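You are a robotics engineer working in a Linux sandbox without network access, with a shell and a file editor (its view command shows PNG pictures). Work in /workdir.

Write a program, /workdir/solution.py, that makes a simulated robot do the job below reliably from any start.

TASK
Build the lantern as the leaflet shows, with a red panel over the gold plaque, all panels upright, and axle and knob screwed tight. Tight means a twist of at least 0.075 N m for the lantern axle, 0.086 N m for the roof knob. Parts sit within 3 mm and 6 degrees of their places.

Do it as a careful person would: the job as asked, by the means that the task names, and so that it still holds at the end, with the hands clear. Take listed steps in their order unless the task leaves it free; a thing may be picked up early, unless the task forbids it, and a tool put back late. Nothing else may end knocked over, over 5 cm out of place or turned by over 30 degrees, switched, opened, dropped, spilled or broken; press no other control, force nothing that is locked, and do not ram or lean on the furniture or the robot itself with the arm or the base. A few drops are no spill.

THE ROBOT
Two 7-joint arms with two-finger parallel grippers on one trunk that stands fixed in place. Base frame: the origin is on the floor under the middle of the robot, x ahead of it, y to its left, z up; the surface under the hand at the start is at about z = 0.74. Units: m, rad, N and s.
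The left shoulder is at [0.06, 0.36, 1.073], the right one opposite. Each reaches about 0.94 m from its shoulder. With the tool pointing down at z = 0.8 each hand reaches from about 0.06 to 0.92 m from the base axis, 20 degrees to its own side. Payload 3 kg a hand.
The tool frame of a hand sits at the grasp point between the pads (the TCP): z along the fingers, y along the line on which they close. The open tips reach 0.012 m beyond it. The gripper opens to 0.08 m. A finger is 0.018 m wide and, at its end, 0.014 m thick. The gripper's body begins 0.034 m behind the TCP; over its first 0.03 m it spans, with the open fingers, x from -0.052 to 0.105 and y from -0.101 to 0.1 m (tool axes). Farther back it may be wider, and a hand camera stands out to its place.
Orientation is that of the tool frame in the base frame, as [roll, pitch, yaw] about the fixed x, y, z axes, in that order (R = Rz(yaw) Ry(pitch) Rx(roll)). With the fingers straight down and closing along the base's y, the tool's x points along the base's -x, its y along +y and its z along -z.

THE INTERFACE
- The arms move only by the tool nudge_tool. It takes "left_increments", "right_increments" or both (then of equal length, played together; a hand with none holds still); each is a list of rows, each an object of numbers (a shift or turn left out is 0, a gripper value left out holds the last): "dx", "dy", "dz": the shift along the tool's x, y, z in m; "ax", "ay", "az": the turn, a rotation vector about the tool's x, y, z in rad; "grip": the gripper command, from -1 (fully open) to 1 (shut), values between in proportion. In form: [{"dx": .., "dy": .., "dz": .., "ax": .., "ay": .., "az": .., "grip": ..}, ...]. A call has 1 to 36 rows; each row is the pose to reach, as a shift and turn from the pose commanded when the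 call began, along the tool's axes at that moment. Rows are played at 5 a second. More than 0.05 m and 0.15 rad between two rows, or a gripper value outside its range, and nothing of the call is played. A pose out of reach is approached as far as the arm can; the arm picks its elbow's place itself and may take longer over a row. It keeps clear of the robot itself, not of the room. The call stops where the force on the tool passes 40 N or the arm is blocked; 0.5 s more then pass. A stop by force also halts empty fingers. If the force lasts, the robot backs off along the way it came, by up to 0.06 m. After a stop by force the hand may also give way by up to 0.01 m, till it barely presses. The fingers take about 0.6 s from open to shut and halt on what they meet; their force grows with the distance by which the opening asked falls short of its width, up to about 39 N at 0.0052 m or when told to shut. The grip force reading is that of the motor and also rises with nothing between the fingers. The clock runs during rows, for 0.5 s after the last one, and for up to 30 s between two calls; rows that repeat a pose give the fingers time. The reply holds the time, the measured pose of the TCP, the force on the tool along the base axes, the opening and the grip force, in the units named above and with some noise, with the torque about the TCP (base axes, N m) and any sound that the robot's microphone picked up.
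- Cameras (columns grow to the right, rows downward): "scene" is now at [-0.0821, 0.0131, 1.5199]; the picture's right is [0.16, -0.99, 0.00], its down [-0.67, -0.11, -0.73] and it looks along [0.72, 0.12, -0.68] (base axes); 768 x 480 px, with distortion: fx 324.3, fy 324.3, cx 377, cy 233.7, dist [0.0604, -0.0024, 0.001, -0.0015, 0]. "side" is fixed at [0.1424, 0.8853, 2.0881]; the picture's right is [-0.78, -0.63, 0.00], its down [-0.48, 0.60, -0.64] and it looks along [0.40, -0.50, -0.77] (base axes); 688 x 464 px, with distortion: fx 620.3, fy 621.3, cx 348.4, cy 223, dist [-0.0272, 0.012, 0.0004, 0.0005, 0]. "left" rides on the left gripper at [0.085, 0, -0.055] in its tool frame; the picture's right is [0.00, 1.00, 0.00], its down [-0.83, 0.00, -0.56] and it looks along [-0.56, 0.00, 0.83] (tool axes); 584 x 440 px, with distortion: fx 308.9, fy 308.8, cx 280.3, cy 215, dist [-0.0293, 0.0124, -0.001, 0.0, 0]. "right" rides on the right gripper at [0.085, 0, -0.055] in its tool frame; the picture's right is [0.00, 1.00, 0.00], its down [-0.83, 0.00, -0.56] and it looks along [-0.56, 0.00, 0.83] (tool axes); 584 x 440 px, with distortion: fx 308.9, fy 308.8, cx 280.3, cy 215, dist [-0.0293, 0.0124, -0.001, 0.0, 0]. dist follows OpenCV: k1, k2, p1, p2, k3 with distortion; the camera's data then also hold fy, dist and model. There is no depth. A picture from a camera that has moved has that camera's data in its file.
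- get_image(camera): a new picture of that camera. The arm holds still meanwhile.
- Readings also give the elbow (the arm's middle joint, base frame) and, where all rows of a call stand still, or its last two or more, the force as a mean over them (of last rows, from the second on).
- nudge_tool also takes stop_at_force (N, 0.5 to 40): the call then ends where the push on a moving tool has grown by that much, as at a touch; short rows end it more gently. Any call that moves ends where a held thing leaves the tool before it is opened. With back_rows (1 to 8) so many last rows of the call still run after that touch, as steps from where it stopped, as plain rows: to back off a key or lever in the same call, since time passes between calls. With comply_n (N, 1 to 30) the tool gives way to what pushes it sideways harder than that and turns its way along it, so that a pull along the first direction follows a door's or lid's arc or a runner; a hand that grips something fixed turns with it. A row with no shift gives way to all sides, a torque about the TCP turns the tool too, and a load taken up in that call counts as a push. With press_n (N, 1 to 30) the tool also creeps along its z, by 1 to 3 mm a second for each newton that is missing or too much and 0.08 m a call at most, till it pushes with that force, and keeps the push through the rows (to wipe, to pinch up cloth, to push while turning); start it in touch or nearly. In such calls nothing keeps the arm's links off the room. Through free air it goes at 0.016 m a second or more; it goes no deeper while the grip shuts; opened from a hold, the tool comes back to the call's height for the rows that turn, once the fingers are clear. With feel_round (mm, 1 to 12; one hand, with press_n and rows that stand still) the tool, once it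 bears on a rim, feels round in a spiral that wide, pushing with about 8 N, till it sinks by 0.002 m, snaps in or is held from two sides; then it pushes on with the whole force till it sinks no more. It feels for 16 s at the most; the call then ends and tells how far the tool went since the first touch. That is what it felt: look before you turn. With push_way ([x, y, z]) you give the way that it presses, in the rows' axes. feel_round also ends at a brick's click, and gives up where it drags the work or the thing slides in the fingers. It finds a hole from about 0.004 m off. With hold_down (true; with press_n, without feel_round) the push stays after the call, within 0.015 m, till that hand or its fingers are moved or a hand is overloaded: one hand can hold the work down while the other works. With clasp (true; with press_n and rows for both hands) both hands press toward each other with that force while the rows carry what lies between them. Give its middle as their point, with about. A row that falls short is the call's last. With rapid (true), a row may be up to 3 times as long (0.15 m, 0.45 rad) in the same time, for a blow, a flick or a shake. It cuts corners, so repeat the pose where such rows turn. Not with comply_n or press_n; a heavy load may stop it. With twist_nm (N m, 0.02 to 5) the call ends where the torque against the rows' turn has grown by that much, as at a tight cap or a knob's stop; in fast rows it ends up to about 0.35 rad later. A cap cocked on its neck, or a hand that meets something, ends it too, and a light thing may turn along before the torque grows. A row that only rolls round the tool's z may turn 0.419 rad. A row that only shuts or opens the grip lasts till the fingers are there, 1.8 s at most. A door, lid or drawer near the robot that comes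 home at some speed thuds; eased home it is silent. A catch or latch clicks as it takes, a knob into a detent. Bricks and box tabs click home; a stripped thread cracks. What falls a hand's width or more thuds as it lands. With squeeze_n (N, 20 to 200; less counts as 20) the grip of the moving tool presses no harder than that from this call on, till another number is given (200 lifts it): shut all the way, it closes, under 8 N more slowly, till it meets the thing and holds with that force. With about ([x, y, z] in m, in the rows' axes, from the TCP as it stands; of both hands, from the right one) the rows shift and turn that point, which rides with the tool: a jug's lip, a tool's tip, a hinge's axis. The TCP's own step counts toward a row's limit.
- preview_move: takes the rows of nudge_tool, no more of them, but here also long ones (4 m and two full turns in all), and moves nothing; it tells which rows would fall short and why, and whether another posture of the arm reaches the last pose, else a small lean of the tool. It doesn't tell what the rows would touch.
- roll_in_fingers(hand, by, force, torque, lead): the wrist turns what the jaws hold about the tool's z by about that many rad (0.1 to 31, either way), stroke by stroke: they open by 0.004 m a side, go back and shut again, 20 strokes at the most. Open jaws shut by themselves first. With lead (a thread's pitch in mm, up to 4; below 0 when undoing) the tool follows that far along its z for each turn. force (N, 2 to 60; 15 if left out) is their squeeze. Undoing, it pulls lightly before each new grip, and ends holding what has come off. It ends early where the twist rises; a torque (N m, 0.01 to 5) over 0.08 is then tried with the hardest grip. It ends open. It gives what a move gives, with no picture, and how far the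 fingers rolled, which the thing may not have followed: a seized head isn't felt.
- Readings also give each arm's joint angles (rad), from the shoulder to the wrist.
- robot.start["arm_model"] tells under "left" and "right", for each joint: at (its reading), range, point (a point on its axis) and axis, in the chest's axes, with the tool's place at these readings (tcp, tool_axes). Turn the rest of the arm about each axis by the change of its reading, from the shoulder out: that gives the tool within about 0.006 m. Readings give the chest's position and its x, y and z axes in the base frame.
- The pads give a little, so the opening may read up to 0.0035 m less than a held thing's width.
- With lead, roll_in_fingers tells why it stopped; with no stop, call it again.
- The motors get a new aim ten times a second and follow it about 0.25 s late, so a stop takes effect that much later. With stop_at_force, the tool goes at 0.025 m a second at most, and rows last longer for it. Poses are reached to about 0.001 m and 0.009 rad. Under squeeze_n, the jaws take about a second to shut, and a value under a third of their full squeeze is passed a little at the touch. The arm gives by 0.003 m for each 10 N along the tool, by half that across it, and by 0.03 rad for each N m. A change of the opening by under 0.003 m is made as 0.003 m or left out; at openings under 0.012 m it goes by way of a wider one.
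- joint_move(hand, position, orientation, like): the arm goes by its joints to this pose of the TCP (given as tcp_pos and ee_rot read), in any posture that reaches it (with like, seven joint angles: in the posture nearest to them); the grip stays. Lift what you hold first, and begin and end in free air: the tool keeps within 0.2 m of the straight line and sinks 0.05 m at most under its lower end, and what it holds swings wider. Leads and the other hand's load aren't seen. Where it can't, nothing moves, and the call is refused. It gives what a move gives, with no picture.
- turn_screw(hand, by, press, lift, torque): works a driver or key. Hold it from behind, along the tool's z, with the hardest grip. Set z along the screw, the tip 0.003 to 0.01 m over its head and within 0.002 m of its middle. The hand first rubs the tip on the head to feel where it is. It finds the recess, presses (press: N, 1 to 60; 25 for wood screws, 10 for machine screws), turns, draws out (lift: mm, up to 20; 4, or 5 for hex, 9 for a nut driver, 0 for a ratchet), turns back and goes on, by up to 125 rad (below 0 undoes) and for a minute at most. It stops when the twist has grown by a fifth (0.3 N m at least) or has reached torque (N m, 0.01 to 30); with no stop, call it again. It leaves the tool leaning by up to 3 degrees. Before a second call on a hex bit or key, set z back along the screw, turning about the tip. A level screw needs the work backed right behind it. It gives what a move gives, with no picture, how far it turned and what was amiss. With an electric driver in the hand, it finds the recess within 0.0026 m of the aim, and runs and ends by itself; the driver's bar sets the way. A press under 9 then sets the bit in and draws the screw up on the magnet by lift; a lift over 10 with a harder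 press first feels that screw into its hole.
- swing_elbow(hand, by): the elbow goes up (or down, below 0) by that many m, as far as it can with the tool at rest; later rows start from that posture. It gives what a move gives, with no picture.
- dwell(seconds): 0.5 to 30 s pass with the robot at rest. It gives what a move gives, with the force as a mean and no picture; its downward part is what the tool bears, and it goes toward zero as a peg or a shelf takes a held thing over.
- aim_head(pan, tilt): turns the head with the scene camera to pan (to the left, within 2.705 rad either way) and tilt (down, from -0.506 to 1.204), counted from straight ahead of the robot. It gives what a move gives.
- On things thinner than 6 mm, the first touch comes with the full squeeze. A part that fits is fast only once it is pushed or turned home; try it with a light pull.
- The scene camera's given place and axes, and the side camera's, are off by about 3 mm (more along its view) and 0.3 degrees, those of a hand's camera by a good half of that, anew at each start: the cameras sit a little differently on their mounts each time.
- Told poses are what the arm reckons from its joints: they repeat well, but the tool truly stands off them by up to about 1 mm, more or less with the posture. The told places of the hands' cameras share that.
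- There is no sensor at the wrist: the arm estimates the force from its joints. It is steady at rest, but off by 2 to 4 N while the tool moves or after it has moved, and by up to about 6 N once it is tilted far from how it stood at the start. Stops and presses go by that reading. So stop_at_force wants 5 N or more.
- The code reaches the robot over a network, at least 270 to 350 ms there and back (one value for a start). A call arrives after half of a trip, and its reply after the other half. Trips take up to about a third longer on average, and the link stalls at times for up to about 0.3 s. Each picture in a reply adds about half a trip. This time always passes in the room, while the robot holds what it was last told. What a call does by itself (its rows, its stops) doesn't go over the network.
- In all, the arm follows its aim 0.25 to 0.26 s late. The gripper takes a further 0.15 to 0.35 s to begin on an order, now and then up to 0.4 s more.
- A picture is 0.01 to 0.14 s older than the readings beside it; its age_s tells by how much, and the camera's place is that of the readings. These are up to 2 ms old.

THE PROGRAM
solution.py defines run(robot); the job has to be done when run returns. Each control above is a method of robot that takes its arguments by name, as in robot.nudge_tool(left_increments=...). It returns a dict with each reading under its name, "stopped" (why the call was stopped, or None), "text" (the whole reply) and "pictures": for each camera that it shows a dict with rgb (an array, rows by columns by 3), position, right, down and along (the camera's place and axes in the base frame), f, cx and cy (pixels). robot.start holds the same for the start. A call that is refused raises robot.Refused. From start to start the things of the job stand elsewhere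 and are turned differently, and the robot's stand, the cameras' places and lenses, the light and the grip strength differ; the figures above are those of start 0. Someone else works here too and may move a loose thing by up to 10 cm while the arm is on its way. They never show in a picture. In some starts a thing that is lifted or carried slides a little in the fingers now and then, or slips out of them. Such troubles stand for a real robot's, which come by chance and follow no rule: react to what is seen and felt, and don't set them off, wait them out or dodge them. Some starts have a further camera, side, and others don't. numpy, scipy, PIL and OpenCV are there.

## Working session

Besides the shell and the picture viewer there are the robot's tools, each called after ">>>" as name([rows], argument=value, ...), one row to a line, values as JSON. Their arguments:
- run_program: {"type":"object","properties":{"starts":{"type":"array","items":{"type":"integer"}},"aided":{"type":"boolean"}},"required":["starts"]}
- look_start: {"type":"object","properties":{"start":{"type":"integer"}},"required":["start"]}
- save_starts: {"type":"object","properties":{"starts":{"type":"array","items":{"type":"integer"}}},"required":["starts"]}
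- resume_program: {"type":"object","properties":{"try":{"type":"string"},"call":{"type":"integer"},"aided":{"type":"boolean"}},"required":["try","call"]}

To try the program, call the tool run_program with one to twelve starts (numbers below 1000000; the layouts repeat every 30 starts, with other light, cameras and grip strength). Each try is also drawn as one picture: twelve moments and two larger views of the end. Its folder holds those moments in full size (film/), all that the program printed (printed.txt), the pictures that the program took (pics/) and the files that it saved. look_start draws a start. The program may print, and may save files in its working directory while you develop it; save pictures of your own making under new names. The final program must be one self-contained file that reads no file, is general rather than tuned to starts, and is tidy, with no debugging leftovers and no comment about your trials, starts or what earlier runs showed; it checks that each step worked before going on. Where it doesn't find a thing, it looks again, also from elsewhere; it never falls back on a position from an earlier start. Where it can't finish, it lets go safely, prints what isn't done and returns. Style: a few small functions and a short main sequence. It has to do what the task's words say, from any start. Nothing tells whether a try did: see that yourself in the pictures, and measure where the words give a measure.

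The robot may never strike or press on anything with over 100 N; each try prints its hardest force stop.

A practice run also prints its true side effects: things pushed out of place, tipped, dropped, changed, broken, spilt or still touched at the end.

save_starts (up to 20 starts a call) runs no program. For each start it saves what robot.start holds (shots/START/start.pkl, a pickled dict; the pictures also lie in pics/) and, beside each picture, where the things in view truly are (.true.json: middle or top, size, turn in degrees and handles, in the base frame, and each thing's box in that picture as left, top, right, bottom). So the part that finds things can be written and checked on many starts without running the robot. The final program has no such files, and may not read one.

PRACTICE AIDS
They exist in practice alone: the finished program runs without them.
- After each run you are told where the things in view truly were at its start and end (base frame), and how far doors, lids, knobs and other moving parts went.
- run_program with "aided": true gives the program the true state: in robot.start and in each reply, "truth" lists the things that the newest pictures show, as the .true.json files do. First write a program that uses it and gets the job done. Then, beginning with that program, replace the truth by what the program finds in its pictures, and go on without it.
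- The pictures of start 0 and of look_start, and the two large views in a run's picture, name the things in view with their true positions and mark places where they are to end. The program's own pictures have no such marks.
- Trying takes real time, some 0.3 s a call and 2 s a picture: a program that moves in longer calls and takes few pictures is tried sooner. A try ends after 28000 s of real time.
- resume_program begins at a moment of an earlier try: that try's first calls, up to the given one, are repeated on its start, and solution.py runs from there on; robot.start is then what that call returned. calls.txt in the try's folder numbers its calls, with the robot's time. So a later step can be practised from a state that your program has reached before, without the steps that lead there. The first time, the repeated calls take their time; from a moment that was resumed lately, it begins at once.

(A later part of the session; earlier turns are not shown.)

```bash
cd /workdir && cat src/g_scene.py src/h_look.py
```

```text
# ---------------------------------------------------------------- the things on the table

def cylinder(radius, low, high, sides=12):
    return np.vstack([ring(radius, low, sides), ring(radius, high, sides)])


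def across(width, heights, yaws=CIRCLE, out=0.0):
    """Grips across a part, best deep and at the first height; the camera is toward its foot or, in low grips, its top."""
    return [Grip(at(-(out + back) * heading(yaw), z), down(yaw + PI * up, PI * (up - 0.5)), width, 400 * back + 20 * (heights[0] - z) + 2 * up)
            for z in heights for up in {False, z < 0.03} for yaw in yaws for back in (0, 0.003, 0.006, 0.0095)]


class Thing:
    """shape gives its edges and bodies its bulk; a part is gripped across width, at grip over its foot."""

    def __init__(self, name, colour, shape, bodies, width=0, grip=0, yaws=ROUND, leans=(0,), **more):
        self.name, self.colour, self.shape, self.bodies, self.width = name, colour, shape, bodies, width
        self.grips = [Grip((0, 0, grip + 0.003 * bool(lean)), down(yaw, lean), width) for lean in leans for yaw in yaws]
        self.points = np.vstack([np.linspace(body[:, None], body[::2], 7).reshape(-1, 3) for body in bodies])
        self.height = self.points[:, 2].max()
        self.middle, self.top = self.height / 2 * Z, [self.height * Z]
        self.pose = self.slot = self.seat = None  # in the room, in its rack, and on the base once it is there
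        self.play = 0.003, 0.003, 0.05  # how far it may lean and turn where it stands
        self.squeeze, self.threaded, self.fallen = 200, False, False
        self.spin = 0.02  # how far it may turn as the fingers shut
        self.spots = []  # where its colour shows when a rack or the base bears it
        self.lying_grips = []
        self.rolls = [0]  # the turns about its axis that show other edges in the same outline
        self.top_mark = None  # tells how well pictures bear out which end is its top
        vars(self).update(more)


def all_things():
    knob_grips = [Grip((-0.004, 0, 0.013), down(yaw, level + lean), 0.025)
                  for yaw, level in ((PI, PI / 2), (0, -PI / 2)) for lean in (0, -0.4, 0.4, 0.7)]
    things = [
        Thing("base", "wood", base_shape, [cylinder(0.112, 0, 0.022, 6)]),
        Thing("block", "tan", block_shape, [box(0.056, 0.134, 0, 0.02)]),
        Thing("comb", "tan", comb_shape, [box(0.1, 0.069, 0, 0.024)]),
        Thing("leaflet", "white", None, [box(0.03, 0.21, 0, z) + z / 2 * X for z in (0.06, 0.14, 0.22, 0.32)]),
        Thing("roof", "red", roof_shape, [cylinder(0.112, 0, 0.02, 6), cylinder(0.08, 0, 0.035, 6), cylinder(0.015, 0, 0.055)],
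              0.029, 0.049, leans=(0, 0.35, 0.55, 0.72), top=ring(0.065, 0.024, 6, PI / 6), spin=0.12, spots=LOOKS["roof"][0][0][1]),
        Thing("drum", "teal", drum_shape, [cylinder(0.029, 0, 0.073)], 0.055, 0.06, leans=(0, 0.4), squeeze=20,
              lying_grips=across(0.055, [0.02]), top_mark=vanes_mark),
        Thing("lamp", "white", lamp_shape, [cylinder(0.027, 0, 0.022)], 0.054, 0.0145, leans=(0, 0.4), squeeze=20),
        Thing("knob", "gold", knob_shape, [KNOB_BODY], 0.025, 0.016, threaded=True, lying_grips=knob_grips),
        Thing("axle", "steel", axle_shape, [cylinder(0.007, 0, 0.041), cylinder(0.004, 0, 0.1875)], 0.0075, 0.168,
              slot=("block", AXLE_SLOT), threaded=True, lying_grips=across(0.0135, (0.031, 0.02)))]
    post_grips = across(0.0235, (0.07, 0.05, 0.028, 0.015))
    things += [Thing(f"post {k + 1}", "wood", post_shape, [cylinder(0.012, 0, 0.139)], 0.0235, 0.127, SIXTHS + PI / 6,
                     slot=("block", slot), lying_grips=post_grips, rolls=SIXTHS / 3, spots=lattice([0], [0], (0.062, 0.118)))
               for k, slot in enumerate(POST_SLOTS)]
    panel_grips = across(0.075, (0.06, 0.04, 0.02), (PI / 2, -PI / 2)) + across(0.005, (0.06, 0.04, 0.02), (0, PI), 0.026)
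    for name, colour, slots, contrast in (("red", "red", RED_SLOTS, -REDDER), ("yellow", "gold", YELLOW_SLOTS, -GOLDEN)):
        things += [Thing(f"{name} panel {k + 1}", colour, partial(panel_shape, contrast=contrast), [box(0.0375, 0.0025, 0, 0.123)],
                         0.005, 0.113, (0, PI), slot=("comb", slot), play=(0.035, 0.003, 0.05), lying_grips=panel_grips,
                         top_mark=partial(plain_mark, colour), spots=lattice((-0.03, 0, 0.03), [0], (0.062, 0.118)))
                   for k, slot in enumerate(slots)]
    return {thing.name: thing for thing in things}


def cells(points):
    """Rows and columns of the grid under these points."""
    index = np.clip(((points[:, :2] - GRID[0, 0, :2]) / CELL).round().astype(int), 0, np.array(GRID.shape[:2]) - 1)
    return index[:, 0], index[:, 1]


def relief(things):
    """How high these things stand over each cell of the grid."""
    heights = np.zeros(GRID.shape[:2], np.float32)
    for points in sorted((thing.pose @ body for thing in things for body in thing.bodies), key=lambda p: p[:, 2].max()):
        cv2.fillConvexPoly(heights, cv2.convexHull(np.c_[cells(points)[::-1]].astype(np.int32)), points[:, 2].max())
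    return heights


def distance_to(mask):
    return CELL * cv2.distanceTransform((~mask).astype(np.uint8), cv2.DIST_L2, 5)


class Room:
    """Tells how awkward poses of a hand are among some things."""

    def __init__(self, things):
        self.heights = relief(things)
        self.grown = [(n * CELL, cv2.dilate(self.heights, cv2.getStructuringElement(cv2.MORPH_ELLIPSE, (2 * n + 1,) * 2))) for n in (1, 2, 3, 5, 8)]

    def cost(self, hand, tool, opening):
        stretch, twist = hand.stretch(tool), abs(hand.twist(tool) + hand.side * PI / 4)
        if not 0.3 < stretch < 0.7165 or twist + 0.7 * norm(tool.R[:2, 2]) > 2.6 or (bend := hand.bend(tool)) < -0.42:
            return np.inf
        points, wrist = hand.body(tool, opening), hand.wrist(tool)
        under = cells(points)
        if (points[:, 2] < np.maximum(self.grown[0][1][under], TABLE - 0.001)).any() or (wrist[:, 2] < self.grown[2][1][cells(wrist)]).any():
            return np.inf
        close = np.array([(points[:, 2] < heights[under] + margin).sum() for margin, heights in self.grown])
        failures = sum(norm((aim.p - tool.p)[:2]) < 0.03 and (aim.R * tool.R).sum() > 2.9 for aim in hand.failed_aims)
        return (np.sqrt(close) @ (0, 1, 0.5, 0.2, 0.06) + 60 * max(stretch - 0.68, 0) + 3 * max(twist - 2.2, 0) + 4 * failures
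                + 4 * max(-bend, 0) + 0.25 * abs(hand.twist(tool)) + 1.5 * norm(tool.R[:2, 2]) + 4 * max(-hand.side * tool.p[1], 0))

    def raised(self, hand, way):
        """The way, raised so that the hand and what it holds pass over everything."""
        load = hand.hold @ hand.held.points
        points = [np.vstack([hand.body(tool, hand.opening), tool @ load]) for tool in way]
        need = np.array([tool.p[2] + (np.maximum(self.grown[3][1][cells(p)], TABLE) + 0.03 - p[:, 2]).max() for tool, p in zip(way, points)])
        steps = np.arange(len(way))
        heights = (np.maximum(need, [tool.p[2] for tool in way]) - 0.016 * (abs(steps[:, None] - steps) - 1).clip(0)).max(1)
        return [Pose(at(tool.p, z), tool.R) for tool, z in zip(way, heights)]


class Scene:
    """The robot's hands and what it knows of the table."""

    def __init__(self, robot):
        self.robot, self.things = robot, all_things()
        self.hands = [Hand(robot, name) for name in ("left", "right")]
        self.base = self.things["base"]
        self.table_edge = self.bare = None  # for each cell: how far inside the table's edge it is, whether it shows bare
        self.plaque_known = False
        self.busy = None  # the part that was last reached for

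    def others(self, *things):
        return [thing for thing in self.things.values() if thing.pose and thing not in things and not self.holder(thing)]

    def holder(self, part):
        return next((hand for hand in self.hands if hand.held is part), None)

    def parts(self, kind):
        return [thing for thing in self.things.values() if kind in thing.name]

    def riders(self, thing):
        """The parts that a rack or the base bears, each with its pose on it."""
        if thing is self.base:
            return [(part, part.seat) for part in self.things.values() if part.seat]
        return [(part, Pose(part.slot[1])) for part in self.things.values() if part.slot and part.slot[0] == thing.name]

    def nearest_hand(self, part):
        return min(self.hands, key=lambda hand: norm(hand.pose.p - part.pose.p))

    def put(self, thing, pose):
        """Notes where a thing stands, and with it the parts that it bears."""
        thing.pose = pose
        for part, place in self.riders(thing):
            part.pose = pose @ place

    def travel(self, hand, goal, opening=None):
        """Sends the other hand aside and takes this one to goal, above all that stands on the table."""
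        for other in self.hands:
            if other is not hand and not other.held and norm(other.pose.p - other.aside.p) > 0.05:
                other.go_aside()
        self.cross(hand, goal, opening)

    def cross(self, hand, goal, opening=None):
        if hand.held:
            return self.carry(hand, goal)
        near = distance_to_way(hand.pose.p, goal.p) < 0.17
        hand.travel(goal, max(relief(self.others(self.things["leaflet"]))[near].max(), TABLE + 0.1) + 0.045, opening=opening)

    def carry(self, hand, goal):
        """Carries the held part to goal at an easy pace, over the table and no higher than things need."""
        def risk(way):
            places = np.array([pose.p for pose in way])
            return places[:, 2].mean() + 0.1 * norm(np.diff(places, axis=0)).sum() + 3 * (0.08 - self.table_edge[cells(places)]).clip(0).mean()
        room, count = Room(self.others()), 4 + int(norm(goal.p - hand.pose.p) / 0.016)
        way = min((room.raised(hand, hand.way_to(goal, count, detour)) for detour in (0, -0.15, 0.15, -0.3, 0.3)), key=risk)
        hand.follow(2 * way[:1] + way + way[-1:], goal, pace=0.022)  # repeated poses keep the corners square

    def plan(self, part, places, grips):
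        """The best hand, grip and place for taking a part to one of these places."""
        room, best = Room(self.others(part)), (np.inf,)
        for hand in self.hands:
            picks = [(room.cost(hand, part.pose @ grip, grip.opening) + grip.cost, grip) for grip in grips]
            for cost, grip in sorted(picks, key=lambda pick: pick[0]):
                for place in places if cost < best[0] else ():
                    swing = abs(hand.twist(place @ grip) - hand.twist(part.pose @ grip))
                    total = cost + room.cost(hand, place @ grip, grip.opening) + 0.15 * swing
                    best = min(best, (total, hand, grip, place), key=lambda option: option[0])
        if best[0] == np.inf:
            raise OutOfReach(f"no hand gets at the {part.name}")
        return best[1:]


def distance_to_way(first, last):
    """For each cell, how far it is from the straight way between two points."""
    way, offset = (last - first)[:2], GRID[..., :2] - first[:2]
    return norm(offset - np.clip(offset @ way / (way @ way + 1e-9), 0, 1)[..., None] * way)


# ---------------------------------------------------------------- looking

LYING = turn(PI / 2 * Y)
LEAST_SHARE = 0.35  # of its edges, for a part to count as found
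LOOKOUTS = ((0.66, 0.28), (0.66, -0.2)), ((0.6, 0.5), (0.64, -0.05)), ((0.64, 0.05), (0.6, -0.5))


def fit_standing(views, shape, play, pose, reach):
    """Fits a thing that rests on something, within about reach of this pose."""
    return best_fit(views, shape, pose, (reach, reach, 0.0008, *play), standing(pose.p, pose.yaw))


def fit_knob(views, knob, middle):
    """The knob, standing or lying any way round this point."""
    poses = [standing(at(middle, TABLE))] + [Pose(at(middle - 0.014 * heading(a), TABLE + 0.0122), turn(a * Z) @ LYING) for a in ROUND]
    tries = [fit(views, knob.shape, pose, (0.004, 0.004, 0, 0, 0, 0.15), Pose(at(middle, TABLE))) for pose in poses]
    return max(tries, key=lambda result: result[1])


def near(point, reach):
    return norm(GRID[..., :2] - point[:2]) < reach


def find(scene, chart, thing, allowed):
    """Searches the chart for a thing with the parts that show on it, and notes its place."""
    probes, yaws, least = LOOKS[thing.name]
    shape, riders = thing.shape, [(part, place) for part, place in scene.riders(thing) if len(part.spots) and not part.fallen]
    riders = [(part, place) for part, place in riders if part.name == "roof"] or riders
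    if riders:
        probes = [(colour, points, weight / 2) for colour, points, weight in probes]
        probes += [(part.colour, place @ part.spots, 0.5 / len(riders)) for part, place in riders]
    if thing is scene.base and thing.pose:
        yaws = thing.pose.yaw + np.arange(-6, 6) * PI / 36
    if thing is scene.base and riders:
        shape = group((shape, Pose((0, 0, 0))), *[(part.shape, place) for part, place in riders])
        allowed, least = allowed & near(thing.pose.p, 0.15), 0.45
    pose, score = chart.search(probes, yaws, allowed)
    close = [view for view in chart.views if view.camera.p[2] < 1.35]
    if thing.name == "knob":
        pose, share = fit_knob(close, thing, pose.p)
    elif shape:
        pose, share = fit_standing(close, shape, thing.play, pose, 0.005)
        if thing.pose and (again := fit_standing(close, shape, thing.play, thing.pose, 0.003))[1] > max(share - 0.1, 0.3):
            pose, share = again
        pose = standing(at(pose.p, TABLE), pose.yaw)
    found = score > least or shape and share > 0.45 and score > 0.6 * least
    if found:
        scene.put(thing, pose)
    return found


def find_plaque(scene, chart):
    """Turns the base's frame so that the plaque lies between its sockets 0 and 1."""
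    spots = lattice((0.098, 0.0995), np.linspace(-0.018, 0.018, 7), [0.0195])
    gold = [chart.share("gold", (scene.base.pose @ standing((0, 0, 0), a + PI / 6) @ spots)[None]).mean() for a in SIXTHS]
    if max(gold) > 0.25 + sorted(gold)[-2]:
        scene.put(scene.base, scene.base.pose @ standing((0, 0, 0), SIXTHS[np.argmax(gold)]))
        scene.plaque_known = True


def find_table(scene, chart):
    shows, say = chart.look_up("table", GRID + TABLE * Z)
    scene.bare = (shows * (say > 0)).max(0) > 0.5
    inner = distance_to(chart.share("table", GRID + TABLE * Z) < 0.5) > 0.014
    _, patches, sizes, _ = cv2.connectedComponentsWithStats(inner.astype(np.uint8))
    largest = (patches == 1 + sizes[1:, cv2.CC_STAT_AREA].argmax()).astype(np.uint8)
    top = cv2.fillConvexPoly(largest, cv2.convexHull(cv2.findNonZero(largest)), 1)
    scene.table_edge = distance_to(top == 0) + 0.01 * top


def survey(scene, all_round=False):
    """Finds all that stands on the table; for what it misses it looks again from elsewhere. Gives the hands' views."""
    views = []
    for spots in LOOKOUTS:
        for hand, spot in sorted(zip(scene.hands, spots), key=lambda move: abs(move[0].pose.p[1]) - abs(move[1][1])):
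            scene.cross(hand, hand.within_reach(Pose((*spot, 1.12), down(0, 0.35))), None if hand.held else 0.08)
        views += [hand.look().without(*hand.hiding()) for hand in scene.hands]
        if all_round and spots != LOOKOUTS[-1]:
            continue
        chart = Map(views + [View(scene.robot.get_image(camera="scene")["pictures"]["scene"])])
        find_table(scene, chart)
        missing, found = [], []
        for thing in map(scene.things.get, LOOKS):
            if thing.seat or thing.fallen or scene.holder(thing):
                continue
            if thing.name == "drum":
                chart.hide([part.pose @ body for bearer in found for part, _ in scene.riders(bearer) for body in part.bodies])
            needed = thing.width or thing is scene.base or any(not part.fallen for part, _ in scene.riders(thing))
            if not find(scene, chart, thing, (scene.table_edge > 0) & (relief(found) == 0)) and needed:
                missing.append(thing.name)
            elif thing.pose:
                found.append(thing)
        if "base" not in missing and not any(part.seat for part in scene.parts("post")):
            find_plaque(scene, chart)
        if not missing and scene.plaque_known:
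            return views
    raise Trouble("can't find the " + " or the ".join(missing or ["plaque"]))


def clear_view(scene, hand, thing):
    """A new view, less the hand and the tall things that stand before this one."""
    view = hand.look()

    def distance(other):
        return norm((other.pose.p - view.camera.p)[:2])
    before = [other for other in scene.others(thing) if other.width and other.height > 0.05 and distance(other) < distance(thing) - 0.01]
    before += [other for other in scene.hands if other.held is thing]
    return view.without(*hand.hiding(), *[other.pose @ body for other in before for body in other.bodies])


def see(scene, hand, part, reach):
    """Finds a part close to where it is thought to be."""
    views = [clear_view(scene, hand, part)]
    close, wide = (fit_standing(views, part.shape, part.play, part.pose, k * reach) for k in (1, 3))
    pose, share = wide if wide[1] > close[1] + 0.15 else close
    if share < 0.3:
        raise Trouble(f"the {part.name} isn't seen where it was")
    part.pose = pose


def see_held(hand, view):
    """Finds how the held part sits in the fingers now."""
    part, pose = hand.held, hand.pose @ hand.hold
    out = unit(np.cross(hand.pose.R[:, 1], pose.R[:, 2]))
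    frame = Pose(hand.pose.p, np.c_[out, np.cross(pose.R[:, 2], out), pose.R[:, 2]])
    close = best_fit([view], part.shape, pose, (0.001, 0.0004, 0.0015, 0.004, 0.01, part.spin), frame)
    wide = best_fit([view], part.shape, pose, (0.002, 0.0004, 0.007, 0.004, 0.012, 2 * part.spin), frame)
    pose, share = wide if wide[1] > close[1] + 0.08 else close
    if share < 0.25:
        raise Trouble(f"the {part.name} isn't seen in the fingers")
    hand.hold = hand.pose.inverse() @ pose


def see_lantern(scene, views, marks, point):
    """Finds the base by these marks; its pose is noted so that this point of it comes out right."""
    base = scene.base
    pose, share = best_fit(views, marks, base.pose, (0.003, 0.003, 0.0005, 0.002, 0.002, 0.025))
    if share < 0.25:
        raise Trouble("the lantern isn't seen where it was")
    scene.put(base, standing(at(pose @ point - turn(pose.yaw * Z) @ point, TABLE), pose.yaw))


def look_over(scene, thing, stands, count=1):
    """Views of a thing from above and from different sides; stands are the camera's distances and leans, the best first."""
    room, views = Room(scene.others()), []
    options = [(room.cost(hand, tool, 0.08) + 2 * rank, hand, yaw, tool)
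               for rank, (distance, lean) in enumerate(stands) for hand in scene.hands for yaw in ROUND
               for tool in [Pose(thing.pose @ thing.middle, down(yaw, lean)) @ Pose(-(hand.mount @ (distance * Z)))]]
    options = sorted((option for option in options if option[0] < np.inf), key=lambda option: option[0])
    if not options:
        raise OutOfReach(f"no hand gets over the {thing.name}")
    while options and len(views) < count:
        _, hand, yaw, tool = min(options, key=lambda option: option[0] + 2 * bool(views and option[1] is not hand))
        scene.travel(hand, tool, 0.08)
        views.append(hand.look().without(*hand.hiding()))
        options = [option for option in options if abs(wrap(option[2] - yaw)) > 1.4]
    return views


def clues_to(scene, view, part):
    """For each pixel: 1 where the part's colour shows unexplained, -1 where the part isn't, 0 where it may be hidden."""
    def beside(things):
        return cv2.erode(view.without(*[thing.pose @ body for thing in things for body in thing.bodies]).free, np.ones((7, 7)))
    others = scene.others(part)
    alike = [thing for thing in others if thing.width or thing.height > 0.05 or part.colour in (thing.colour, "steel")]
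    on_table = 1 - view.without(GRID[scene.table_edge > 0] + TABLE * Z).free
    return np.where(blotches(view, part.colour), beside(alike) * on_table, -beside([thing for thing in others if thing.height > 0.05]))


def at_rest(part, pose):
    """The pose, set square on the table if it is nearly so."""
    up = unit(pose.R[2] * (abs(pose.R[2]) > 0.2))
    square = Pose(pose @ part.middle, turn(np.cross(pose.R @ up, Z)) @ pose.R) @ Pose(-part.middle)
    height = (square @ part.points)[:, 2].min() - TABLE
    return square.shifted(-height * Z) if height < 0.004 else pose


def rests(part, middle):
    """The ways in which a stubby part, whose outline tells little, may stand or lie at this point."""
    turns = [np.eye(3)] + [turn(a * Z) @ LYING for a in CIRCLE[:36:2]] if part.height < 0.1 else []
    return [at_rest(part, Pose(at(middle, TABLE), R) @ Pose(-part.middle)) for R in turns]


def fit_any_way(views, part, poses, flips=(0, PI)):
    """Fits a part near one of these poses, with either end up and any way round; gives its pose and the share."""
    chart, spread = Map(views), (0.003, 0.003, 0.003, 0.04, 0.04, 0.04)

    def merit(result):
        return result[1] + 0.05 * result[0].R[2, 2] + (0.5 * part.top_mark(chart, result[0]) if part.top_mark else 0)
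    ways = [pose @ Pose(part.middle, turn(flip * Y) @ turn(roll * Z)) @ Pose(-part.middle)
            for pose in poses for flip in flips for roll in part.rolls]
    spread = spread[:5] + (0.15 if len(part.rolls) > 1 else 0.04,)
    pose, share = max((best_fit(views, part.shape, way, spread, way @ Pose(part.middle)) for way in ways), key=merit)
    for _ in range(2):
        pose, share = best_fit(views, part.shape, pose, spread, pose @ Pose(part.middle))
    return pose, share


def locate(scene, part, far_views):
    """Finds a part however it has fallen: roughly in the far views or where it was last, then closely from above."""
    guesses, best, part.fallen = [part.pose], (part.pose, LEAST_SHARE), True
    if far_views:
        clues = [clues_to(scene, view, part) for view in far_views]
        votes = sum(sample(clue.clip(0), view.project(GRID + (TABLE + 0.02) * Z)) for view, clue in zip(far_views, clues))
        votes = cv2.blur(votes, (3, 3)) * (scene.table_edge > 0)
        guesses.insert(int(bool(part.seat or part.slot)), hunt(far_views, clues, part, GRID[votes >= 0.4 * votes.max()]))
    for part.pose in guesses:
        with suppress(OutOfReach):
            views = look_over(scene, part, ((0.22, 0.2), (0.3, 0.2), (0.25, -0.25), (0.35, -0.25)), 3)
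            outline_at = hunt(views, [clues_to(scene, view, part) for view in views], part, (part.pose @ part.middle)[None])
            result = fit_any_way(views, part, [outline_at, part.pose] + rests(part, outline_at @ part.middle))
            best = max(best, result, key=lambda option: option[1])
        if best[1] > 0.5:
            break
    part.pose = best[0]
    if best[1] == LEAST_SHARE:
        raise Trouble(f"the {part.name} can't be found")
    part.pose, part.slot, part.play = at_rest(part, part.pose), None, (0.01, 0.01, 0.05)
    if part.name == "knob":  # its grips count on its x axis pointing down
        part.pose = part.pose @ standing((0, 0, 0), bearing(-part.pose.R[2]))


def height_over_seat(scene, views, part, doubt=0.0):
    """How far above its seat a part is seen, or None; away from the seat it has to match better by doubt."""
    seat, reach = scene.base.pose @ part.seat, 0.001 * len(views)
    shape = panel_top_shape if "panel" in part.name else part.shape
    tries = [best_fit(views, shape, seat.shifted(z * Z), (reach, reach, 0.003, 0.004, 0.004, 0.02)) for z in (0, 0.008, 0.016, 0.025, 0.034)]
    pose, share = max(tries, key=lambda result: result[1] - doubt * (result[0].p[2] > seat.p[2] + 0.004))
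    part.pose = pose if share > 0.25 else seat
    return pose.p[2] - seat.p[2] if share > 0.25 else None


def views_round(scene, hand, part):
    """Two views of a part on the lantern from above: with the hand as it is turned, and a quarter turn on."""
    top = at(part.pose.p, max(part.pose.p[2] + part.height + 0.025, TABLE + AXLE_TOP + 0.025))
    yaw, views = bearing(hand.pose.R[:, 1]) - PI / 2, []
    for quarter in (0, np.copysign(PI / 2, hand.twist(Pose(top, down(yaw))) + hand.side * PI / 4)):
        scene.travel(hand, hand.within_reach(Pose(top, down(yaw - quarter))), 0.05)
        views.append(clear_view(scene, hand, part))
    return views
```

```bash
cd /workdir && cat src/i_handle.py
```

```text
# ---------------------------------------------------------------- handling

def take(scene, part, hand, grip):
    """Grips a part; it is seen from above and again between the fingers."""
    scene.busy = part
    rise = (part.pose @ np.vstack(part.bodies))[:, 2].max() + 0.045 - (part.pose @ grip).p[2]
    scene.travel(hand, (part.pose @ grip).shifted(rise * Z), grip.opening)
    see(scene, hand, part, 0.004)
    hand.move((part.pose @ grip).shifted((rise - 0.015) * Z), part.pose @ grip, stop_at_force=10)
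    if norm(hand.pose.p - part.pose @ grip.p) > 0.004:
        raise hand.failure(f"met something on its way to the {part.name}")
    see(scene, hand, part, 0.002)
    hand.settle(Pose(at(part.pose @ grip.p, hand.pose.p[2]), part.pose.R @ grip.R), 0.0013)
    offset = hand.pose.inverse() @ (part.pose @ grip.p)
    hand.shut(part.squeeze if grip.width < 0.07 else 20)
    if abs(hand.opening - grip.width) > 0.004:
        raise hand.failure(f"missed the {part.name}")
    hand.held, hand.grip, hand.hold, part.slot = part, grip, grip.inverse().shifted(offset * (1, 0, 1)), None


def let_go(hand):
    part = hand.held
    part.pose, part.fallen = hand.pose @ hand.hold, False
    hand.open(hand.grip.opening - 0.002)
    hand.move(hand.within_reach(hand.pose.shifted(0.07 * Z)))


def set_down(scene, hand, place):
    scene.travel(hand, hand.carrying(place.shifted(0.02 * Z)))
    with suppress(Trouble):
        see_held(hand, hand.look())
    hand.touch(hand.carrying(place.shifted(-0.001 * Z)))
    let_go(hand)


def free_spots(scene, part, allowed=True):
    """For each hand, a few bare spots of the table with room around them."""
    gap, spots = distance_to(relief(scene.others(part)) > 0), []
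    radius = norm((part.pose @ part.points - part.pose @ part.middle)[:, :2]).max()
    crowding = (5 * (0.11 - gap).clip(0) + 60 * (radius + 0.025 - gap).clip(0) + 30 * (0.03 - distance_to(~scene.bare)).clip(0)
                + 4 * (0.13 - scene.table_edge).clip(0) + norm(GRID[..., :2] - part.pose.p[:2]))
    for hand in scene.hands:
        reach = norm(GRID[..., :2] - hand.shoulder[:2])
        cost = np.where(allowed & (gap > radius + 0.01) & (scene.table_edge > 0.055) & (reach < 0.77), crowding + 3 * (reach - 0.66).clip(0), np.inf)
        for _ in range(6):
            if cost.min() < np.inf:
                spots.append(GRID.reshape(-1, 3)[cost.argmin()] + TABLE * Z)
                cost[near(spots[-1], 0.08)] = np.inf
    if not spots:
        raise OutOfReach(f"there is no room for the {part.name}")
    return spots


def same_way_up(part, spots):
    rest = at_rest(part, Pose(TABLE * Z, part.pose.R) @ Pose(-part.middle))
    return [standing(at(spot, 0), a) @ rest for spot in spots for a in ROUND[::2]]


def easiest(scene, hand, places):
    """The place to which a hand best takes what it holds."""
    room = Room(scene.others())

    def cost(place):
        tool = hand.carrying(place)
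        return room.cost(hand, tool, hand.grip.opening) + 0.15 * abs(hand.twist(tool) - hand.twist(hand.pose))
    return min(places, key=cost)


def lay_down(scene, hand):
    """Puts what a hand holds, if anything, on a free spot of the table."""
    if hand.held:
        set_down(scene, hand, easiest(scene, hand, same_way_up(hand.held, free_spots(scene, hand.held))))


def is_lying(part):
    return part.pose.R[2, 2] < 0.7


def grips_on(part):
    return part.lying_grips if is_lying(part) else part.grips


def shift(scene, part, hand, grip, place):
    take(scene, part, hand, grip)
    set_down(scene, hand, place)


def drag(scene, thing, points, way):
    """Draws a thing this way over the table, with the shut fingertips on one of these points of its top."""
    room = Room(scene.others(thing))

    def cost(hand, tool):
        poses = [tool.shifted(part * way) for part in (0, 0.25, 0.5, 0.75, 1)]
        return 0.6 * sum(room.cost(hand, pose, 0) for pose in poses) + 3 * abs(hand.twist(poses[0]) - hand.twist(poses[-1]))
    options = [(hand, Pose(point + (0.012 * np.cos(lean) + 0.009 * abs(np.sin(lean))) * Z, down(yaw, lean)))
               for point in points for hand in scene.hands for yaw in ROUND for lean in (0, 0.3, -0.3, 0.55, 0.8)]
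    hand, touch = min(options, key=lambda option: cost(*option))
    if cost(hand, touch) == np.inf:
        raise OutOfReach(f"no hand gets at the {thing.name}")
    scene.travel(hand, touch.shifted(0.015 * Z), 0)
    if not hand.touch(touch.shifted(-0.012 * Z)):
        raise hand.failure(f"missed the {thing.name}")
    pressed = Pose(at(touch.p, hand.pose.p[2] - (0.002 if thing.width else 0.004)), touch.R)
    hand.move(pressed, pressed.shifted(way), pressed.shifted(way + 0.008 * Z), pressed.shifted(way + 0.035 * Z), pace=0.014)
    scene.put(thing, thing.pose.shifted(way))


def draw_free(scene, part):
    """Draws a part a short way, to where the fingers get round it."""
    room, points = Room(scene.others(part)), part.pose @ part.points
    grips = [grip for grip in grips_on(part) if (part.pose @ grip).R[2, 2] < -0.9]
    rise = (part.points.max(0) / abs(part.pose.R[2]).clip(0.001))[:2].min()
    back = [part.pose @ (k * part.middle) + rise * Z for k in (1, 0.6, 1.4, 0.3, 1.7)] if is_lying(part) else part.pose @ part.top

    def blocked(way):
        under = cells(points + way)
        return np.mean((room.heights[under] > points[:, 2] + 0.002) | (scene.table_edge[under] == 0))

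    def handy(way):
        return any(room.cost(hand, (part.pose @ grip).shifted(way + 0.001 * Z), grip.opening + 0.016) < 15 for hand in scene.hands for grip in grips)
    for way in (length * heading(a) for length in (0.03, 0.05, 0.08, 0.11, 0.15, 0.2) for a in ROUND):
        if max(blocked(k * way) for k in np.linspace(0.1, 1, 10)) <= blocked(0 * Z) + 0.01 and handy(way):
            with suppress(OutOfReach):
                drag(scene, part, back, way)
                return locate(scene, part, [])
    raise OutOfReach(f"no hand gets at the {part.name}")


def hand_over(scene, giver):
    """Holds a part that is gripped across upright before the robot, where the other hand takes it by its top."""
    part, taker = giver.held, next(hand for hand in scene.hands if hand is not giver)
    lean = giver.grip.R[2, 0] * PI / 2
    offer = Pose((0.6, 0.08 * giver.side, 0.98), down(giver.side * lean, lean))
    back = Pose(-0.08 * Z)
    scene.travel(giver, Room(scene.others()).raised(giver, [offer, offer @ back])[0])
    part.pose, room = giver.pose @ giver.hold, Room([giver])

    def best_grip():
        return min(part.grips, key=lambda grip: room.cost(taker, part.pose @ grip, grip.opening))
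    scene.travel(taker, (part.pose @ best_grip()).shifted(0.06 * Z), best_grip().opening)
    part.pose, _ = fit_any_way([clear_view(scene, taker, part)], part, [part.pose], flips=[0])
    take(scene, part, taker, best_grip())
    giver.open(giver.grip.opening)
    giver.move(giver.pose @ back)
    scene.carry(taker, taker.pose.shifted(-0.08 * giver.side * Y))


def plan_pick(scene, part, places=None):
    """The hand, grip and place for a part; one that no hand gets at is drawn free first, unless that would topple it."""
    for drags_left in (3, 2, 1, 0):
        try:
            return scene.plan(part, places or [part.pose], grips_on(part))
        except OutOfReach:
            if not drags_left or part.height > 0.1 and not is_lying(part):
                raise
            draw_free(scene, part)


def move_aside(scene, part, allowed):
    shift(scene, part, *plan_pick(scene, part, same_way_up(part, free_spots(scene, part, allowed))))


def take_for(scene, part, places):
    """Gets a part by its top into a hand that can take it to one of these places; gives the hand and that place."""
    if not scene.holder(part):
        take(scene, part, *plan_pick(scene, part, None if is_lying(part) else places)[:2])
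    if scene.holder(part).grip not in part.grips:
        hand_over(scene, scene.holder(part))
    return scene.holder(part), easiest(scene, scene.holder(part), places)


def line_up(scene, hand, seat, entry, hover, marks):
    """Brings the held part over its seat on the base, to just above entry, where it meets the lantern."""
    def at_height(z):
        return hand.carrying(scene.base.pose @ Pose(at(seat.p, z), seat.R))
    scene.travel(hand, at_height(entry + hover))
    for _ in range(3):
        view = hand.look()
        see_held(hand, view)
        if marks:
            see_lantern(scene, [view.without(*hand.hiding())], marks, at(seat.p, entry))
        if norm((at_height(entry + hover).p - hand.pose.p)[:2]) < 0.004:
            break
        hand.move(at_height(entry + hover))
    hand.settle(at_height(entry + 0.004), 0.0007, hand.hold.p)


def lower(hand, depth, slack=0.0025):
    """Lowers the held part till its foot is this high over the table; where it catches, it feels for the way in."""
    def left_to_go():
        return (hand.pose @ hand.hold).p[2] - TABLE - depth
    for _ in range(6):
        before = left_to_go()
        hand.move(hand.pose.shifted(-(before + 0.001) * Z), pace=0.0035, stop_at_force=8)
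        if slack < left_to_go() > before - 0.002:
            hand.nudge([{}], press_n=10, feel_round=4, push_way=(-Z @ hand.pose.R).tolist())
        if left_to_go() < slack:
            return
    raise Trouble(f"the {hand.held.name} doesn't go in")


def check_seated(scene, hand, part):
    height = None if "panel" in part.name else height_over_seat(scene, [clear_view(scene, hand, part)], part, 0.1)
    if height is None or abs(height) > 0.005:
        height = height_over_seat(scene, views_round(scene, hand, part), part, 0.1)
    if height is None or abs(height) > 0.005:
        raise Trouble(f"the {part.name} isn't seen in its place")


def mount(scene, part, seats, marks, entry, hover, depth):
    """Brings a part to one of its seats: lined up by the marks at hover over entry, and let go at depth."""
    if part.seat:
        return
    hand, place = take_for(scene, part, [scene.base.pose @ Pose(at(seat.p, depth), seat.R) for seat in seats])
    seat = min(seats, key=lambda seat: abs(wrap((scene.base.pose @ seat).yaw - place.yaw)))
    line_up(scene, hand, seat, entry, hover, marks)
    lower(hand, depth)
    let_go(hand)
    part.seat, part.pose = seat, scene.base.pose @ seat
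    if not part.threaded:
        check_seated(scene, hand, part)


def roll(scene, hand, part, by):
    """Turns a part on its thread with the hardest grip; tells how far the fingers went and if the twist ended it."""
    tool = Pose(part.pose @ part.grips[0].p, down(bearing(part.pose.p - hand.shoulder) - hand.side * PI / 4))
    hand.travel(Pose(at(tool.p, hand.pose.p[2]), tool.R), 0, opening=part.width + 0.016)
    if hand.move(tool, stop_at_force=10):
        raise hand.failure(f"met something on its way to the {part.name}")
    try:
        reply = hand.read(scene.robot.roll_in_fingers(hand=hand.name, by=by, force=60, torque=0.2, lead=1000 * LEAD))
    except scene.robot.Refused:
        hand.read(scene.robot.dwell(seconds=1))
        return 0, False
    return reply["fingers rolled"], "twist" in (reply["stopped"] or "")


def screw(scene, part):
    """Rolls a part down its thread till, on its seat, it takes the full twist or the hardest grip turns it no deeper."""
    hand, heights, rolled, firm = scene.nearest_hand(part), [], 0, False
    for _ in range(10):
        heights.append(height_over_seat(scene, views_round(scene, hand, part), part))
        if heights[-1] is None:
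            raise Trouble(f"the {part.name} isn't seen on its thread")
        if len(heights) > 2 and max(heights[-2:]) < 0.0025 and (firm or heights[-2] - heights[-1] < LEAD * (rolled / (2 * PI) - 1)):
            return
        rolled, firm = roll(scene, hand, part, 16 if heights[-1] > 0.001 else 11)
    raise Trouble(f"the {part.name} doesn't get tight")
```

```bash
cd /workdir && cat src/j_steps.py src/k_main.py src/z_dev.py
```

```text
# ---------------------------------------------------------------- the steps

def on_axis(z, yaws=ROUND):
    return [standing((0, 0, z), yaw) for yaw in yaws]


def working_spot(scene):
    """Where the base should stand for both hands to reach all round it, with a clear way there."""
    here = scene.base.pose.p
    reach = np.max([norm(GRID[..., :2] - hand.shoulder[:2]) for hand in scene.hands], 0)
    if reach[cells(here[None])] < 0.695:
        return here
    gap = distance_to(relief([thing for thing in scene.others(scene.base) if thing.name in ("block", "comb", "roof")]) > 0)
    spots = GRID.reshape(-1, 3)
    narrowest = np.min([gap[cells(here + part * (spots - here))] for part in np.linspace(0.15, 1, 12)], 0).reshape(gap.shape)
    cost = (norm(GRID[..., :2] - here[:2]) + 8 * (reach - 0.675).clip(0) + 6 * (0.135 - gap).clip(0)
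            + 40 * (0.115 - narrowest).clip(0) + 40 * (0.1 - scene.table_edge).clip(0))
    return at(spots[cost.argmin()], TABLE)


def see_knob(scene, knob):
    scene.busy = knob
    if not knob.fallen:
        views = look_over(scene, knob, [(0.16, 0.4), (0.25, 0.2)])
        spot, _ = Map(views).search(*LOOKS["knob"][:2], near(knob.pose.p, 0.04))
        pose, share = fit_knob(views, knob, spot.p)
        if share < 0.4:
            raise Trouble("the knob isn't seen where it was")
        knob.pose = pose


def stand_up(scene, knob, allowed):
    """Turns the lying knob nearly upright, in a grip that leans one way at first and the other way after.

    Where it lies badly for that, it is only laid down on a better spot.
    """
    spots, room = free_spots(scene, knob, allowed), Room(scene.others(knob))
    grips = [Grip((-0.004, 0, 0.013), down(yaw, lean), knob.width) for yaw, lean in ((PI, 1.03), (0, -0.73))]
    places = [standing(spot + 0.0025 * Z, yaw) @ Pose((0, 0, 0), turn(0.19 * Y)) for spot in spots for yaw in ROUND[::2]]
    with suppress(OutOfReach):
        return shift(scene, knob, *scene.plan(knob, places, grips))
    ways = [(hand, grip) for hand in scene.hands for grip in grips if any(room.cost(hand, place @ grip, grip.opening) < 9 for place in places)]
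    for limit in (4, 9):
        handy = [pose for pose in same_way_up(knob, spots) if any(room.cost(hand, pose @ grip, 0.047) < limit for hand, grip in ways)]
        with suppress(OutOfReach):
            return shift(scene, knob, *scene.plan(knob, handy, knob.lying_grips))
    move_aside(scene, knob, allowed & ~near(knob.pose.p, 0.1))


def clear_way(scene, here, goal):
    """Takes the small parts off the way of the base, and the knob well away from where the lantern will stand."""
    off_way, knob = distance_to_way(here, goal), scene.things["knob"]

    def in_the_way(part):
        return off_way[cells(part.pose.p[None])] < min(0.155, norm((part.pose.p - here)[:2]) - 0.005)
    for part in filter(in_the_way, map(scene.things.get, ("drum", "lamp"))):
        move_aside(scene, part, off_way > 0.19)
    if off_way[cells(knob.pose.p[None])] < 0.2:
        with suppress(() if in_the_way(knob) else OutOfReach):
            see_knob(scene, knob)
            (stand_up if is_lying(knob) else move_aside)(scene, knob, off_way > 0.24)


def bring_base_near(scene):
    for hand in scene.hands:
        lay_down(scene, hand)
    for _ in range(3):
        here, goal = scene.base.pose.p, working_spot(scene)
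        clear_way(scene, here, goal)
        if norm((goal - here)[:2]) < 0.015:
            return
        scene.busy = None
        drag(scene, scene.base, [at(here + 0.05 * unit(goal - here), TABLE + 0.022)], at(goal - here, 0))
        survey(scene)


def fit_axle(scene, axle):
    mount(scene, axle, on_axis(0.022), base_shape, entry=0.038, hover=0.012, depth=0.024)
    views = views_round(scene, scene.nearest_hand(axle), axle)
    see_lantern(scene, views, base_shape, axle.seat.p)
    axle.pose, _ = best_fit(views, axle.shape, axle.pose, (0.006, 0.006, 0.003, 0.01, 0.01, 0))
    if norm((axle.pose.p - scene.base.pose.p)[:2]) > 0.004:
        raise Trouble("the axle isn't on its stud")
    scene.plaque_known = False  # the base may turn with the axle
    screw(scene, axle)


def thread_on(scene, part, z, hover):
    """Threads a part on the axle as far as the gripper can go, and lets it slide home."""
    marks = group((base_shape, Pose((0, 0, 0))), (partial(tip_shape, low=0.06), Pose(0.022 * Z)))
    mount(scene, part, on_axis(z), marks, AXLE_TOP, hover, depth=AXLE_TOP - 0.026 - part.grips[0].p[2])


def set_post(scene, post, socket):
    seats = [standing(at(SOCKET * heading(SIXTHS[socket]), 0.01), SIXTHS[socket] + a) for a in SIXTHS[::2]]
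    mount(scene, post, seats, base_shape, entry=0.022, hover=0.012, depth=0.01)


def set_panel(scene, panel, side):
    angle = SIXTHS[side] + PI / 6
    middle = at(SOCKET * 0.866 * heading(angle), 0.023)
    posts = [(post_shape, post.seat) for post in scene.parts("post") if post.seat and norm((post.seat.p - middle)[:2]) < 0.05]
    mount(scene, panel, [standing(middle, angle + a) for a in (PI / 2, -PI / 2)], group((base_shape, Pose((0, 0, 0))), *posts),
          entry=0.149, hover=0.02, depth=AXLE_TOP - 0.027 - 0.113)


def put_roof(scene, roof):
    """The roof hides the lantern, so the hand that will bring it looks there first."""
    seats = on_axis(0.1395, SIXTHS)
    if not roof.seat and not scene.holder(roof):
        hand, grip, place = plan_pick(scene, roof, [scene.base.pose @ seat for seat in seats])
        scene.travel(hand, (place @ grip).shifted(0.06 * Z), 0.05)
        marks = group((partial(tip_shape, low=0.12), Pose(0.022 * Z)), *[(post_shape, post.seat) for post in scene.parts("post")])
        see_lantern(scene, [hand.look().without(*hand.hiding())], marks, AXLE_TOP * Z)
        take(scene, roof, hand, grip)
    mount(scene, roof, seats, None, AXLE_TOP, hover=0.015, depth=0.1395)


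def ready_knob(scene, knob):
    """Has the knob stand upright on the table."""
    for hand in scene.hands:
        lay_down(scene, hand)
    for _ in range(5):
        see_knob(scene, knob)
        if not is_lying(knob):
            return
        stand_up(scene, knob, ~near(scene.base.pose.p, 0.19))
    raise Trouble("the knob doesn't stand up")


def screw_knob(scene, knob):
    if not knob.seat and not any(hand.held and hand.grip in knob.grips for hand in scene.hands):
        ready_knob(scene, knob)
    marks = group((roof_shape, scene.things["roof"].seat), (partial(tip_shape, low=0.174), Pose(0.022 * Z)))
    mount(scene, knob, on_axis(0.194), marks, AXLE_TOP, hover=0.025, depth=0.202)
    screw(scene, knob)


# ---------------------------------------------------------------- the job

def put_away(scene):
    for hand in scene.hands:
        lay_down(scene, hand)
        hand.go_aside()


def free_hands(scene):
    """Notes what has slipped out of the fingers, and takes the empty hands off whatever they were about."""
    for hand in scene.hands:
        if hand.held:
            hand.read(scene.robot.dwell(seconds=2))
        if not hand.held or hand.opening < hand.grip.width / 2:
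            hand.open(hand.opening + 0.015)
            hand.move(hand.within_reach(hand.pose @ Pose(-0.05 * Z)))
            hand.go_aside()


def recover(scene, new_grip):
    """Looks at the table anew and finds the part that was being handled, which may be on its seat after all."""
    free_hands(scene)
    if new_grip:
        put_away(scene)
    part = scene.busy
    if not part or scene.holder(part):
        return survey(scene)
    part.fallen = True
    locate(scene, part, survey(scene, all_round=True))
    seat = part.seat and scene.base.pose @ part.seat
    if seat and norm((part.pose @ part.middle - seat @ part.middle) * (1, 1, 0.2 if part.threaded else 0.5)) < 0.0045:
        part.pose, part.fallen = seat, False
    else:
        part.seat = None


def next_part(scene, kind):
    """One in the fingers, else one that lies in the lantern's way, else the nearest in its rack, which makes room for the rest."""
    def turn_of(part):
        astray = part.fallen * np.sign(norm((part.pose @ part.middle - scene.base.pose.p)[:2]) - 0.2)
        return not scene.holder(part), astray, part.pose.p[0]
    return min((part for part in scene.parts(kind) if not part.seat), key=turn_of)


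def attempt(scene, kind, step):
    """Does a step, with a part of this kind if it takes one; after trouble it looks and tries again."""
    parts = []
    for tries in range(TRIES):
        try:
            if tries:
                recover(scene, new_grip=tries == TRIES // 2)
            if kind and not any(part.seat for part in parts):
                parts = [next_part(scene, kind)]
            scene.busy = parts[0] if parts else None
            return step(scene, *parts)
        except Trouble as trouble:
            print("trouble:", trouble)
    raise Trouble(f"no success in {TRIES} tries")


TRIES = 8
STEPS = [("finding the parts", None, survey), ("bringing the base within reach", None, bring_base_near),
         ("axle", "axle", fit_axle), ("finding the plaque", None, survey),
         ("lamp", "lamp", partial(thread_on, z=0.024, hover=0.04)), ("drum", "drum", partial(thread_on, z=0.064, hover=0.03)),
         *[(f"post in socket {k + 1}", "post", partial(set_post, socket=k)) for k in range(6)],
         *[(f"red panel on side {k + 1}", "red", partial(set_panel, side=k)) for k in (0, 2, 4)],
         *[(f"yellow panel on side {k + 1}", "yellow", partial(set_panel, side=k)) for k in (1, 3, 5)],
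         ("roof", "roof", put_roof), ("knob", "knob", screw_knob)]


def run(robot):
    scene = Scene(robot)
    for done, (name, kind, step) in enumerate(STEPS):
        try:
            attempt(scene, kind, step)
        except (Trouble, robot.Refused) as trouble:
            print(f"Stopped: {trouble}. Not done:", ", ".join(name for name, _, _ in STEPS[done:]))
            break
        print("done:", name)
    try:
        put_away(scene)
    except (Trouble, robot.Refused) as trouble:
        print("The hands aren't clear:", trouble)
# dev logging (written to log.txt, never part of the final build)
import sys, time, pickle, traceback, builtins
np.set_printoptions(precision=4, suppress=True, linewidth=200)
_log = open('log.txt', 'w'); _n = [0, 0.0]; _truth = {}
def L(*a): builtins.print(f'[{_n[0]} {_n[1]:.0f}s]', *a, file=_log, flush=True)
def print(*a):
    L('PRINT', *a)
    if not str(a[0]).startswith('done'): builtins.print(f'[{_n[0]} {_n[1]:.0f}s]', *[str(x)[:110] for x in a])
class Spy:
    def __init__(s, r): s.r = r; s.start = r.start; s.Refused = r.Refused
    def __getattr__(s, k):
        def f(**kw):
            _n[0] += 1
            try: rep = getattr(s.r, k)(**kw)
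            except s.Refused as e: L(k, 'REFUSED', e); raise
            _n[1] = rep.get('time', _n[1])
            for t in rep.get('truth', []) or []: _truth[(t['name'], _n[0], tuple(t['centre']))] = t
            if k == 'get_image': L('pic', kw['camera']); return rep
            h = kw.get('hand') or ('left' if 'left_increments' in kw else 'right')
            rows = kw.get(h + '_increments', [])
            o = {a: b for a, b in kw.items() if 'increments' not in a and a not in ('hand', 'push_way', 'like', 'orientation', 'position')}
            ex = [l[:110] for l in rep['text'].split('\n') if l and not l.startswith(('left_', 'right_', 'time', 'chest', 'head', 'stopped')) and 'joints allow' not in l and 'stops so far' not in l]
            if k[:4] == 'roll': L(list(rep)[-8:], rep.get('fingers rolled'))
            L(k[:5], h[0], len(rows), o or '', rep[h + '_tcp_pos'], 'F', rep[h + '_ft_force'], 'o', rep[h + '_opening'], rep[h + '_finger_force'], 'q', np.round(rep[h + '_joint angles'], 1), (rep['stopped'] or '')[:120], *ex)
            return rep
        return f
def _wrapfit(name):
    f = globals()[name]
    def g(views, shape, pose, *a, **k):
        r = f(views, shape, pose, *a, **k)
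        if name == 'best_fit':
            nm = getattr(shape, '__name__', None) or getattr(getattr(shape, 'func', None), '__name__', '')
            L('  fit', sys._getframe(1).f_code.co_name, nm, r[0].p, 'd', ((r[0].p - pose.p) * 1e3).round(1), (rotvec(r[0].R @ pose.R.T) * 1e3).round(), f'share {r[1]:.2f}')
        else: L('  knob', r[0].p, r[0].R[:, 2].round(2), f'share {r[1]:.2f}')
        return r
    globals()[name] = g
_wrapfit('best_fit'); _wrapfit('fit_knob')
_search = Map.search
def _s(self, probes, yaws, allowed=1):
    r = _search(self, probes, yaws, allowed); L('  search', [k for k, v in LOOKS.items() if v[0] is probes], r[0].p, f'yaw {r[0].yaw:.2f} score {r[1]:.2f}'); return r
Map.search = _s
_plan = Scene.plan
def _p(self, part, places, grips):
    t = time.time(); h, g, p = _plan(self, part, places, grips); room = Room(self.others(part)); w = g.opening
    L('  plan', part.name, h.name, g.p, g.width, 'twists %.2f %.2f' % (h.twist(part.pose @ g), h.twist(p @ g)), 'stretch %.3f %.3f' % (h.stretch(part.pose @ g), h.stretch(p @ g)), 'cost %.1f %.1f' % (room.cost(h, part.pose @ g, w), room.cost(h, p @ g, w)), 'lean %.2f' % np.arccos(-(part.pose @ g).R[2, 2].clip(-1, 1)), p.p, f'{time.time() - t:.1f}s')
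    return h, g, p
Scene.plan = _p
def _trace(name):
    f = globals()[name]
    def g(*a, **k):
        L('>', name, *[x.name for x in a if hasattr(x, 'name')]); r = f(*a, **k)
        if name == 'locate': L('  located', a[1].pose @ a[1].middle, a[1].pose.R[2].round(2), 'axis', a[1].pose.R[:, 2].round(2))
        if name in ('hunt', 'fit_any_way'): P = r if name == 'hunt' else r[0]; L('  ' + name, P @ a[2 if name == 'hunt' else 1].middle, P.R[:, 2].round(2), '' if name == 'hunt' else round(r[1], 2))
        return r
    globals()[name] = g
for _x in 'locate hunt fit_any_way hand_over draw_free recover lay_down survey take screw stand_up drag'.split(): _trace(_x)
_attempt = attempt; _k = [0]
def _pp(P): return P and (P.p, P.R)
def attempt(scene, kind, step):
    st = dict(k=_k[0], n=_n[0], things={k: (_pp(t.pose), t.slot, _pp(t.seat)) for k, t in scene.things.items()}, err=[h.camera_error for h in scene.hands], plaque=scene.plaque_known,
              more={k: (t.play, t.fallen) for k, t in scene.things.items()},
              edge=None if scene.bare is None else np.packbits(scene.table_edge > 0), bare=None if scene.bare is None else np.packbits(scene.bare))
    pickle.dump(st, open(f'state_{_n[0]:04d}.pkl', 'wb')); _k[0] += 1
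    return _attempt(scene, kind, step)
DROPS = {}; ONLY = None; _dice = [None]
_follow = Hand.follow
def _f(self, way, goal, **o):
    key = self.held and next((k for k in DROPS if k in self.held.name and DROPS[k] > 0), None)
    if key and len(way) > 12 and 'hand_over' not in [f.name for f in traceback.extract_stack()] and self.pose.p[2] < 0.97 and _dice[0].random() < 0.8:
        DROPS[key] -= 1; i = int(len(way) * _dice[0].uniform(0.05, 0.9)); way = [self.within_reach(p) for p in way]
        self.move(self.pose.shifted(0.025 * Z), *way[:i + 1], **o); held, self.held = self.held, None
        builtins.print(f'[{_n[0]}] DROP', held.name, (self.pose @ self.hold).p.round(3)); L('DROP', held.name)
        self.move(*way[i + 1:i + 5], opening=self.opening + 0.012, **o); self.shut(); self.held = held
        raise Trouble('injected drop')
    return _follow(self, way, goal, **o)
Hand.follow = _f
_run = run; RESUME = None
def run(robot):
    global STEPS, Scene
    _dice[0] = np.random.default_rng(int(abs(robot.start['pictures']['scene']['f'] if 'scene' in robot.start['pictures'] else 1) * 1000))
    if RESUME:
        st = pickle.loads(RESUME); _n[0] = st['n']; _k[0] = st['k']; STEPS = STEPS[st['k']:]
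        class R2:
            start = dict(robot.start, pictures={h: robot.get_image(camera=h)['pictures'][h] for h in ('left', 'right')})
        sc = Scene(R2); spy = Spy(robot); sc.robot = spy; sc.plaque_known = st['plaque']; _n[0] += 2
        for h, e in zip(sc.hands, st['err']): h.camera_error = e; h.robot = spy
        for k, (p, slot, seat) in st['things'].items(): t = sc.things[k]; t.pose = p and Pose(*p); t.slot = slot; t.seat = seat and Pose(*seat); t.play, t.fallen = st['more'][k]
        un = lambda b: np.unpackbits(b)[:GRID[..., 0].size].reshape(GRID.shape[:2]) > 0
        top = un(st['edge']); sc.table_edge = distance_to(~top) + .01 * top; sc.bare = un(st['bare']); Scene = lambda r: sc
    if ONLY: STEPS = [s for s in STEPS if __import__('re').search(ONLY, s[0])]
    try: _run(Spy(robot))
    except Exception: L(traceback.format_exc()); raise
    finally: builtins.print('end at call', _n[0], 'time', _n[1])
```

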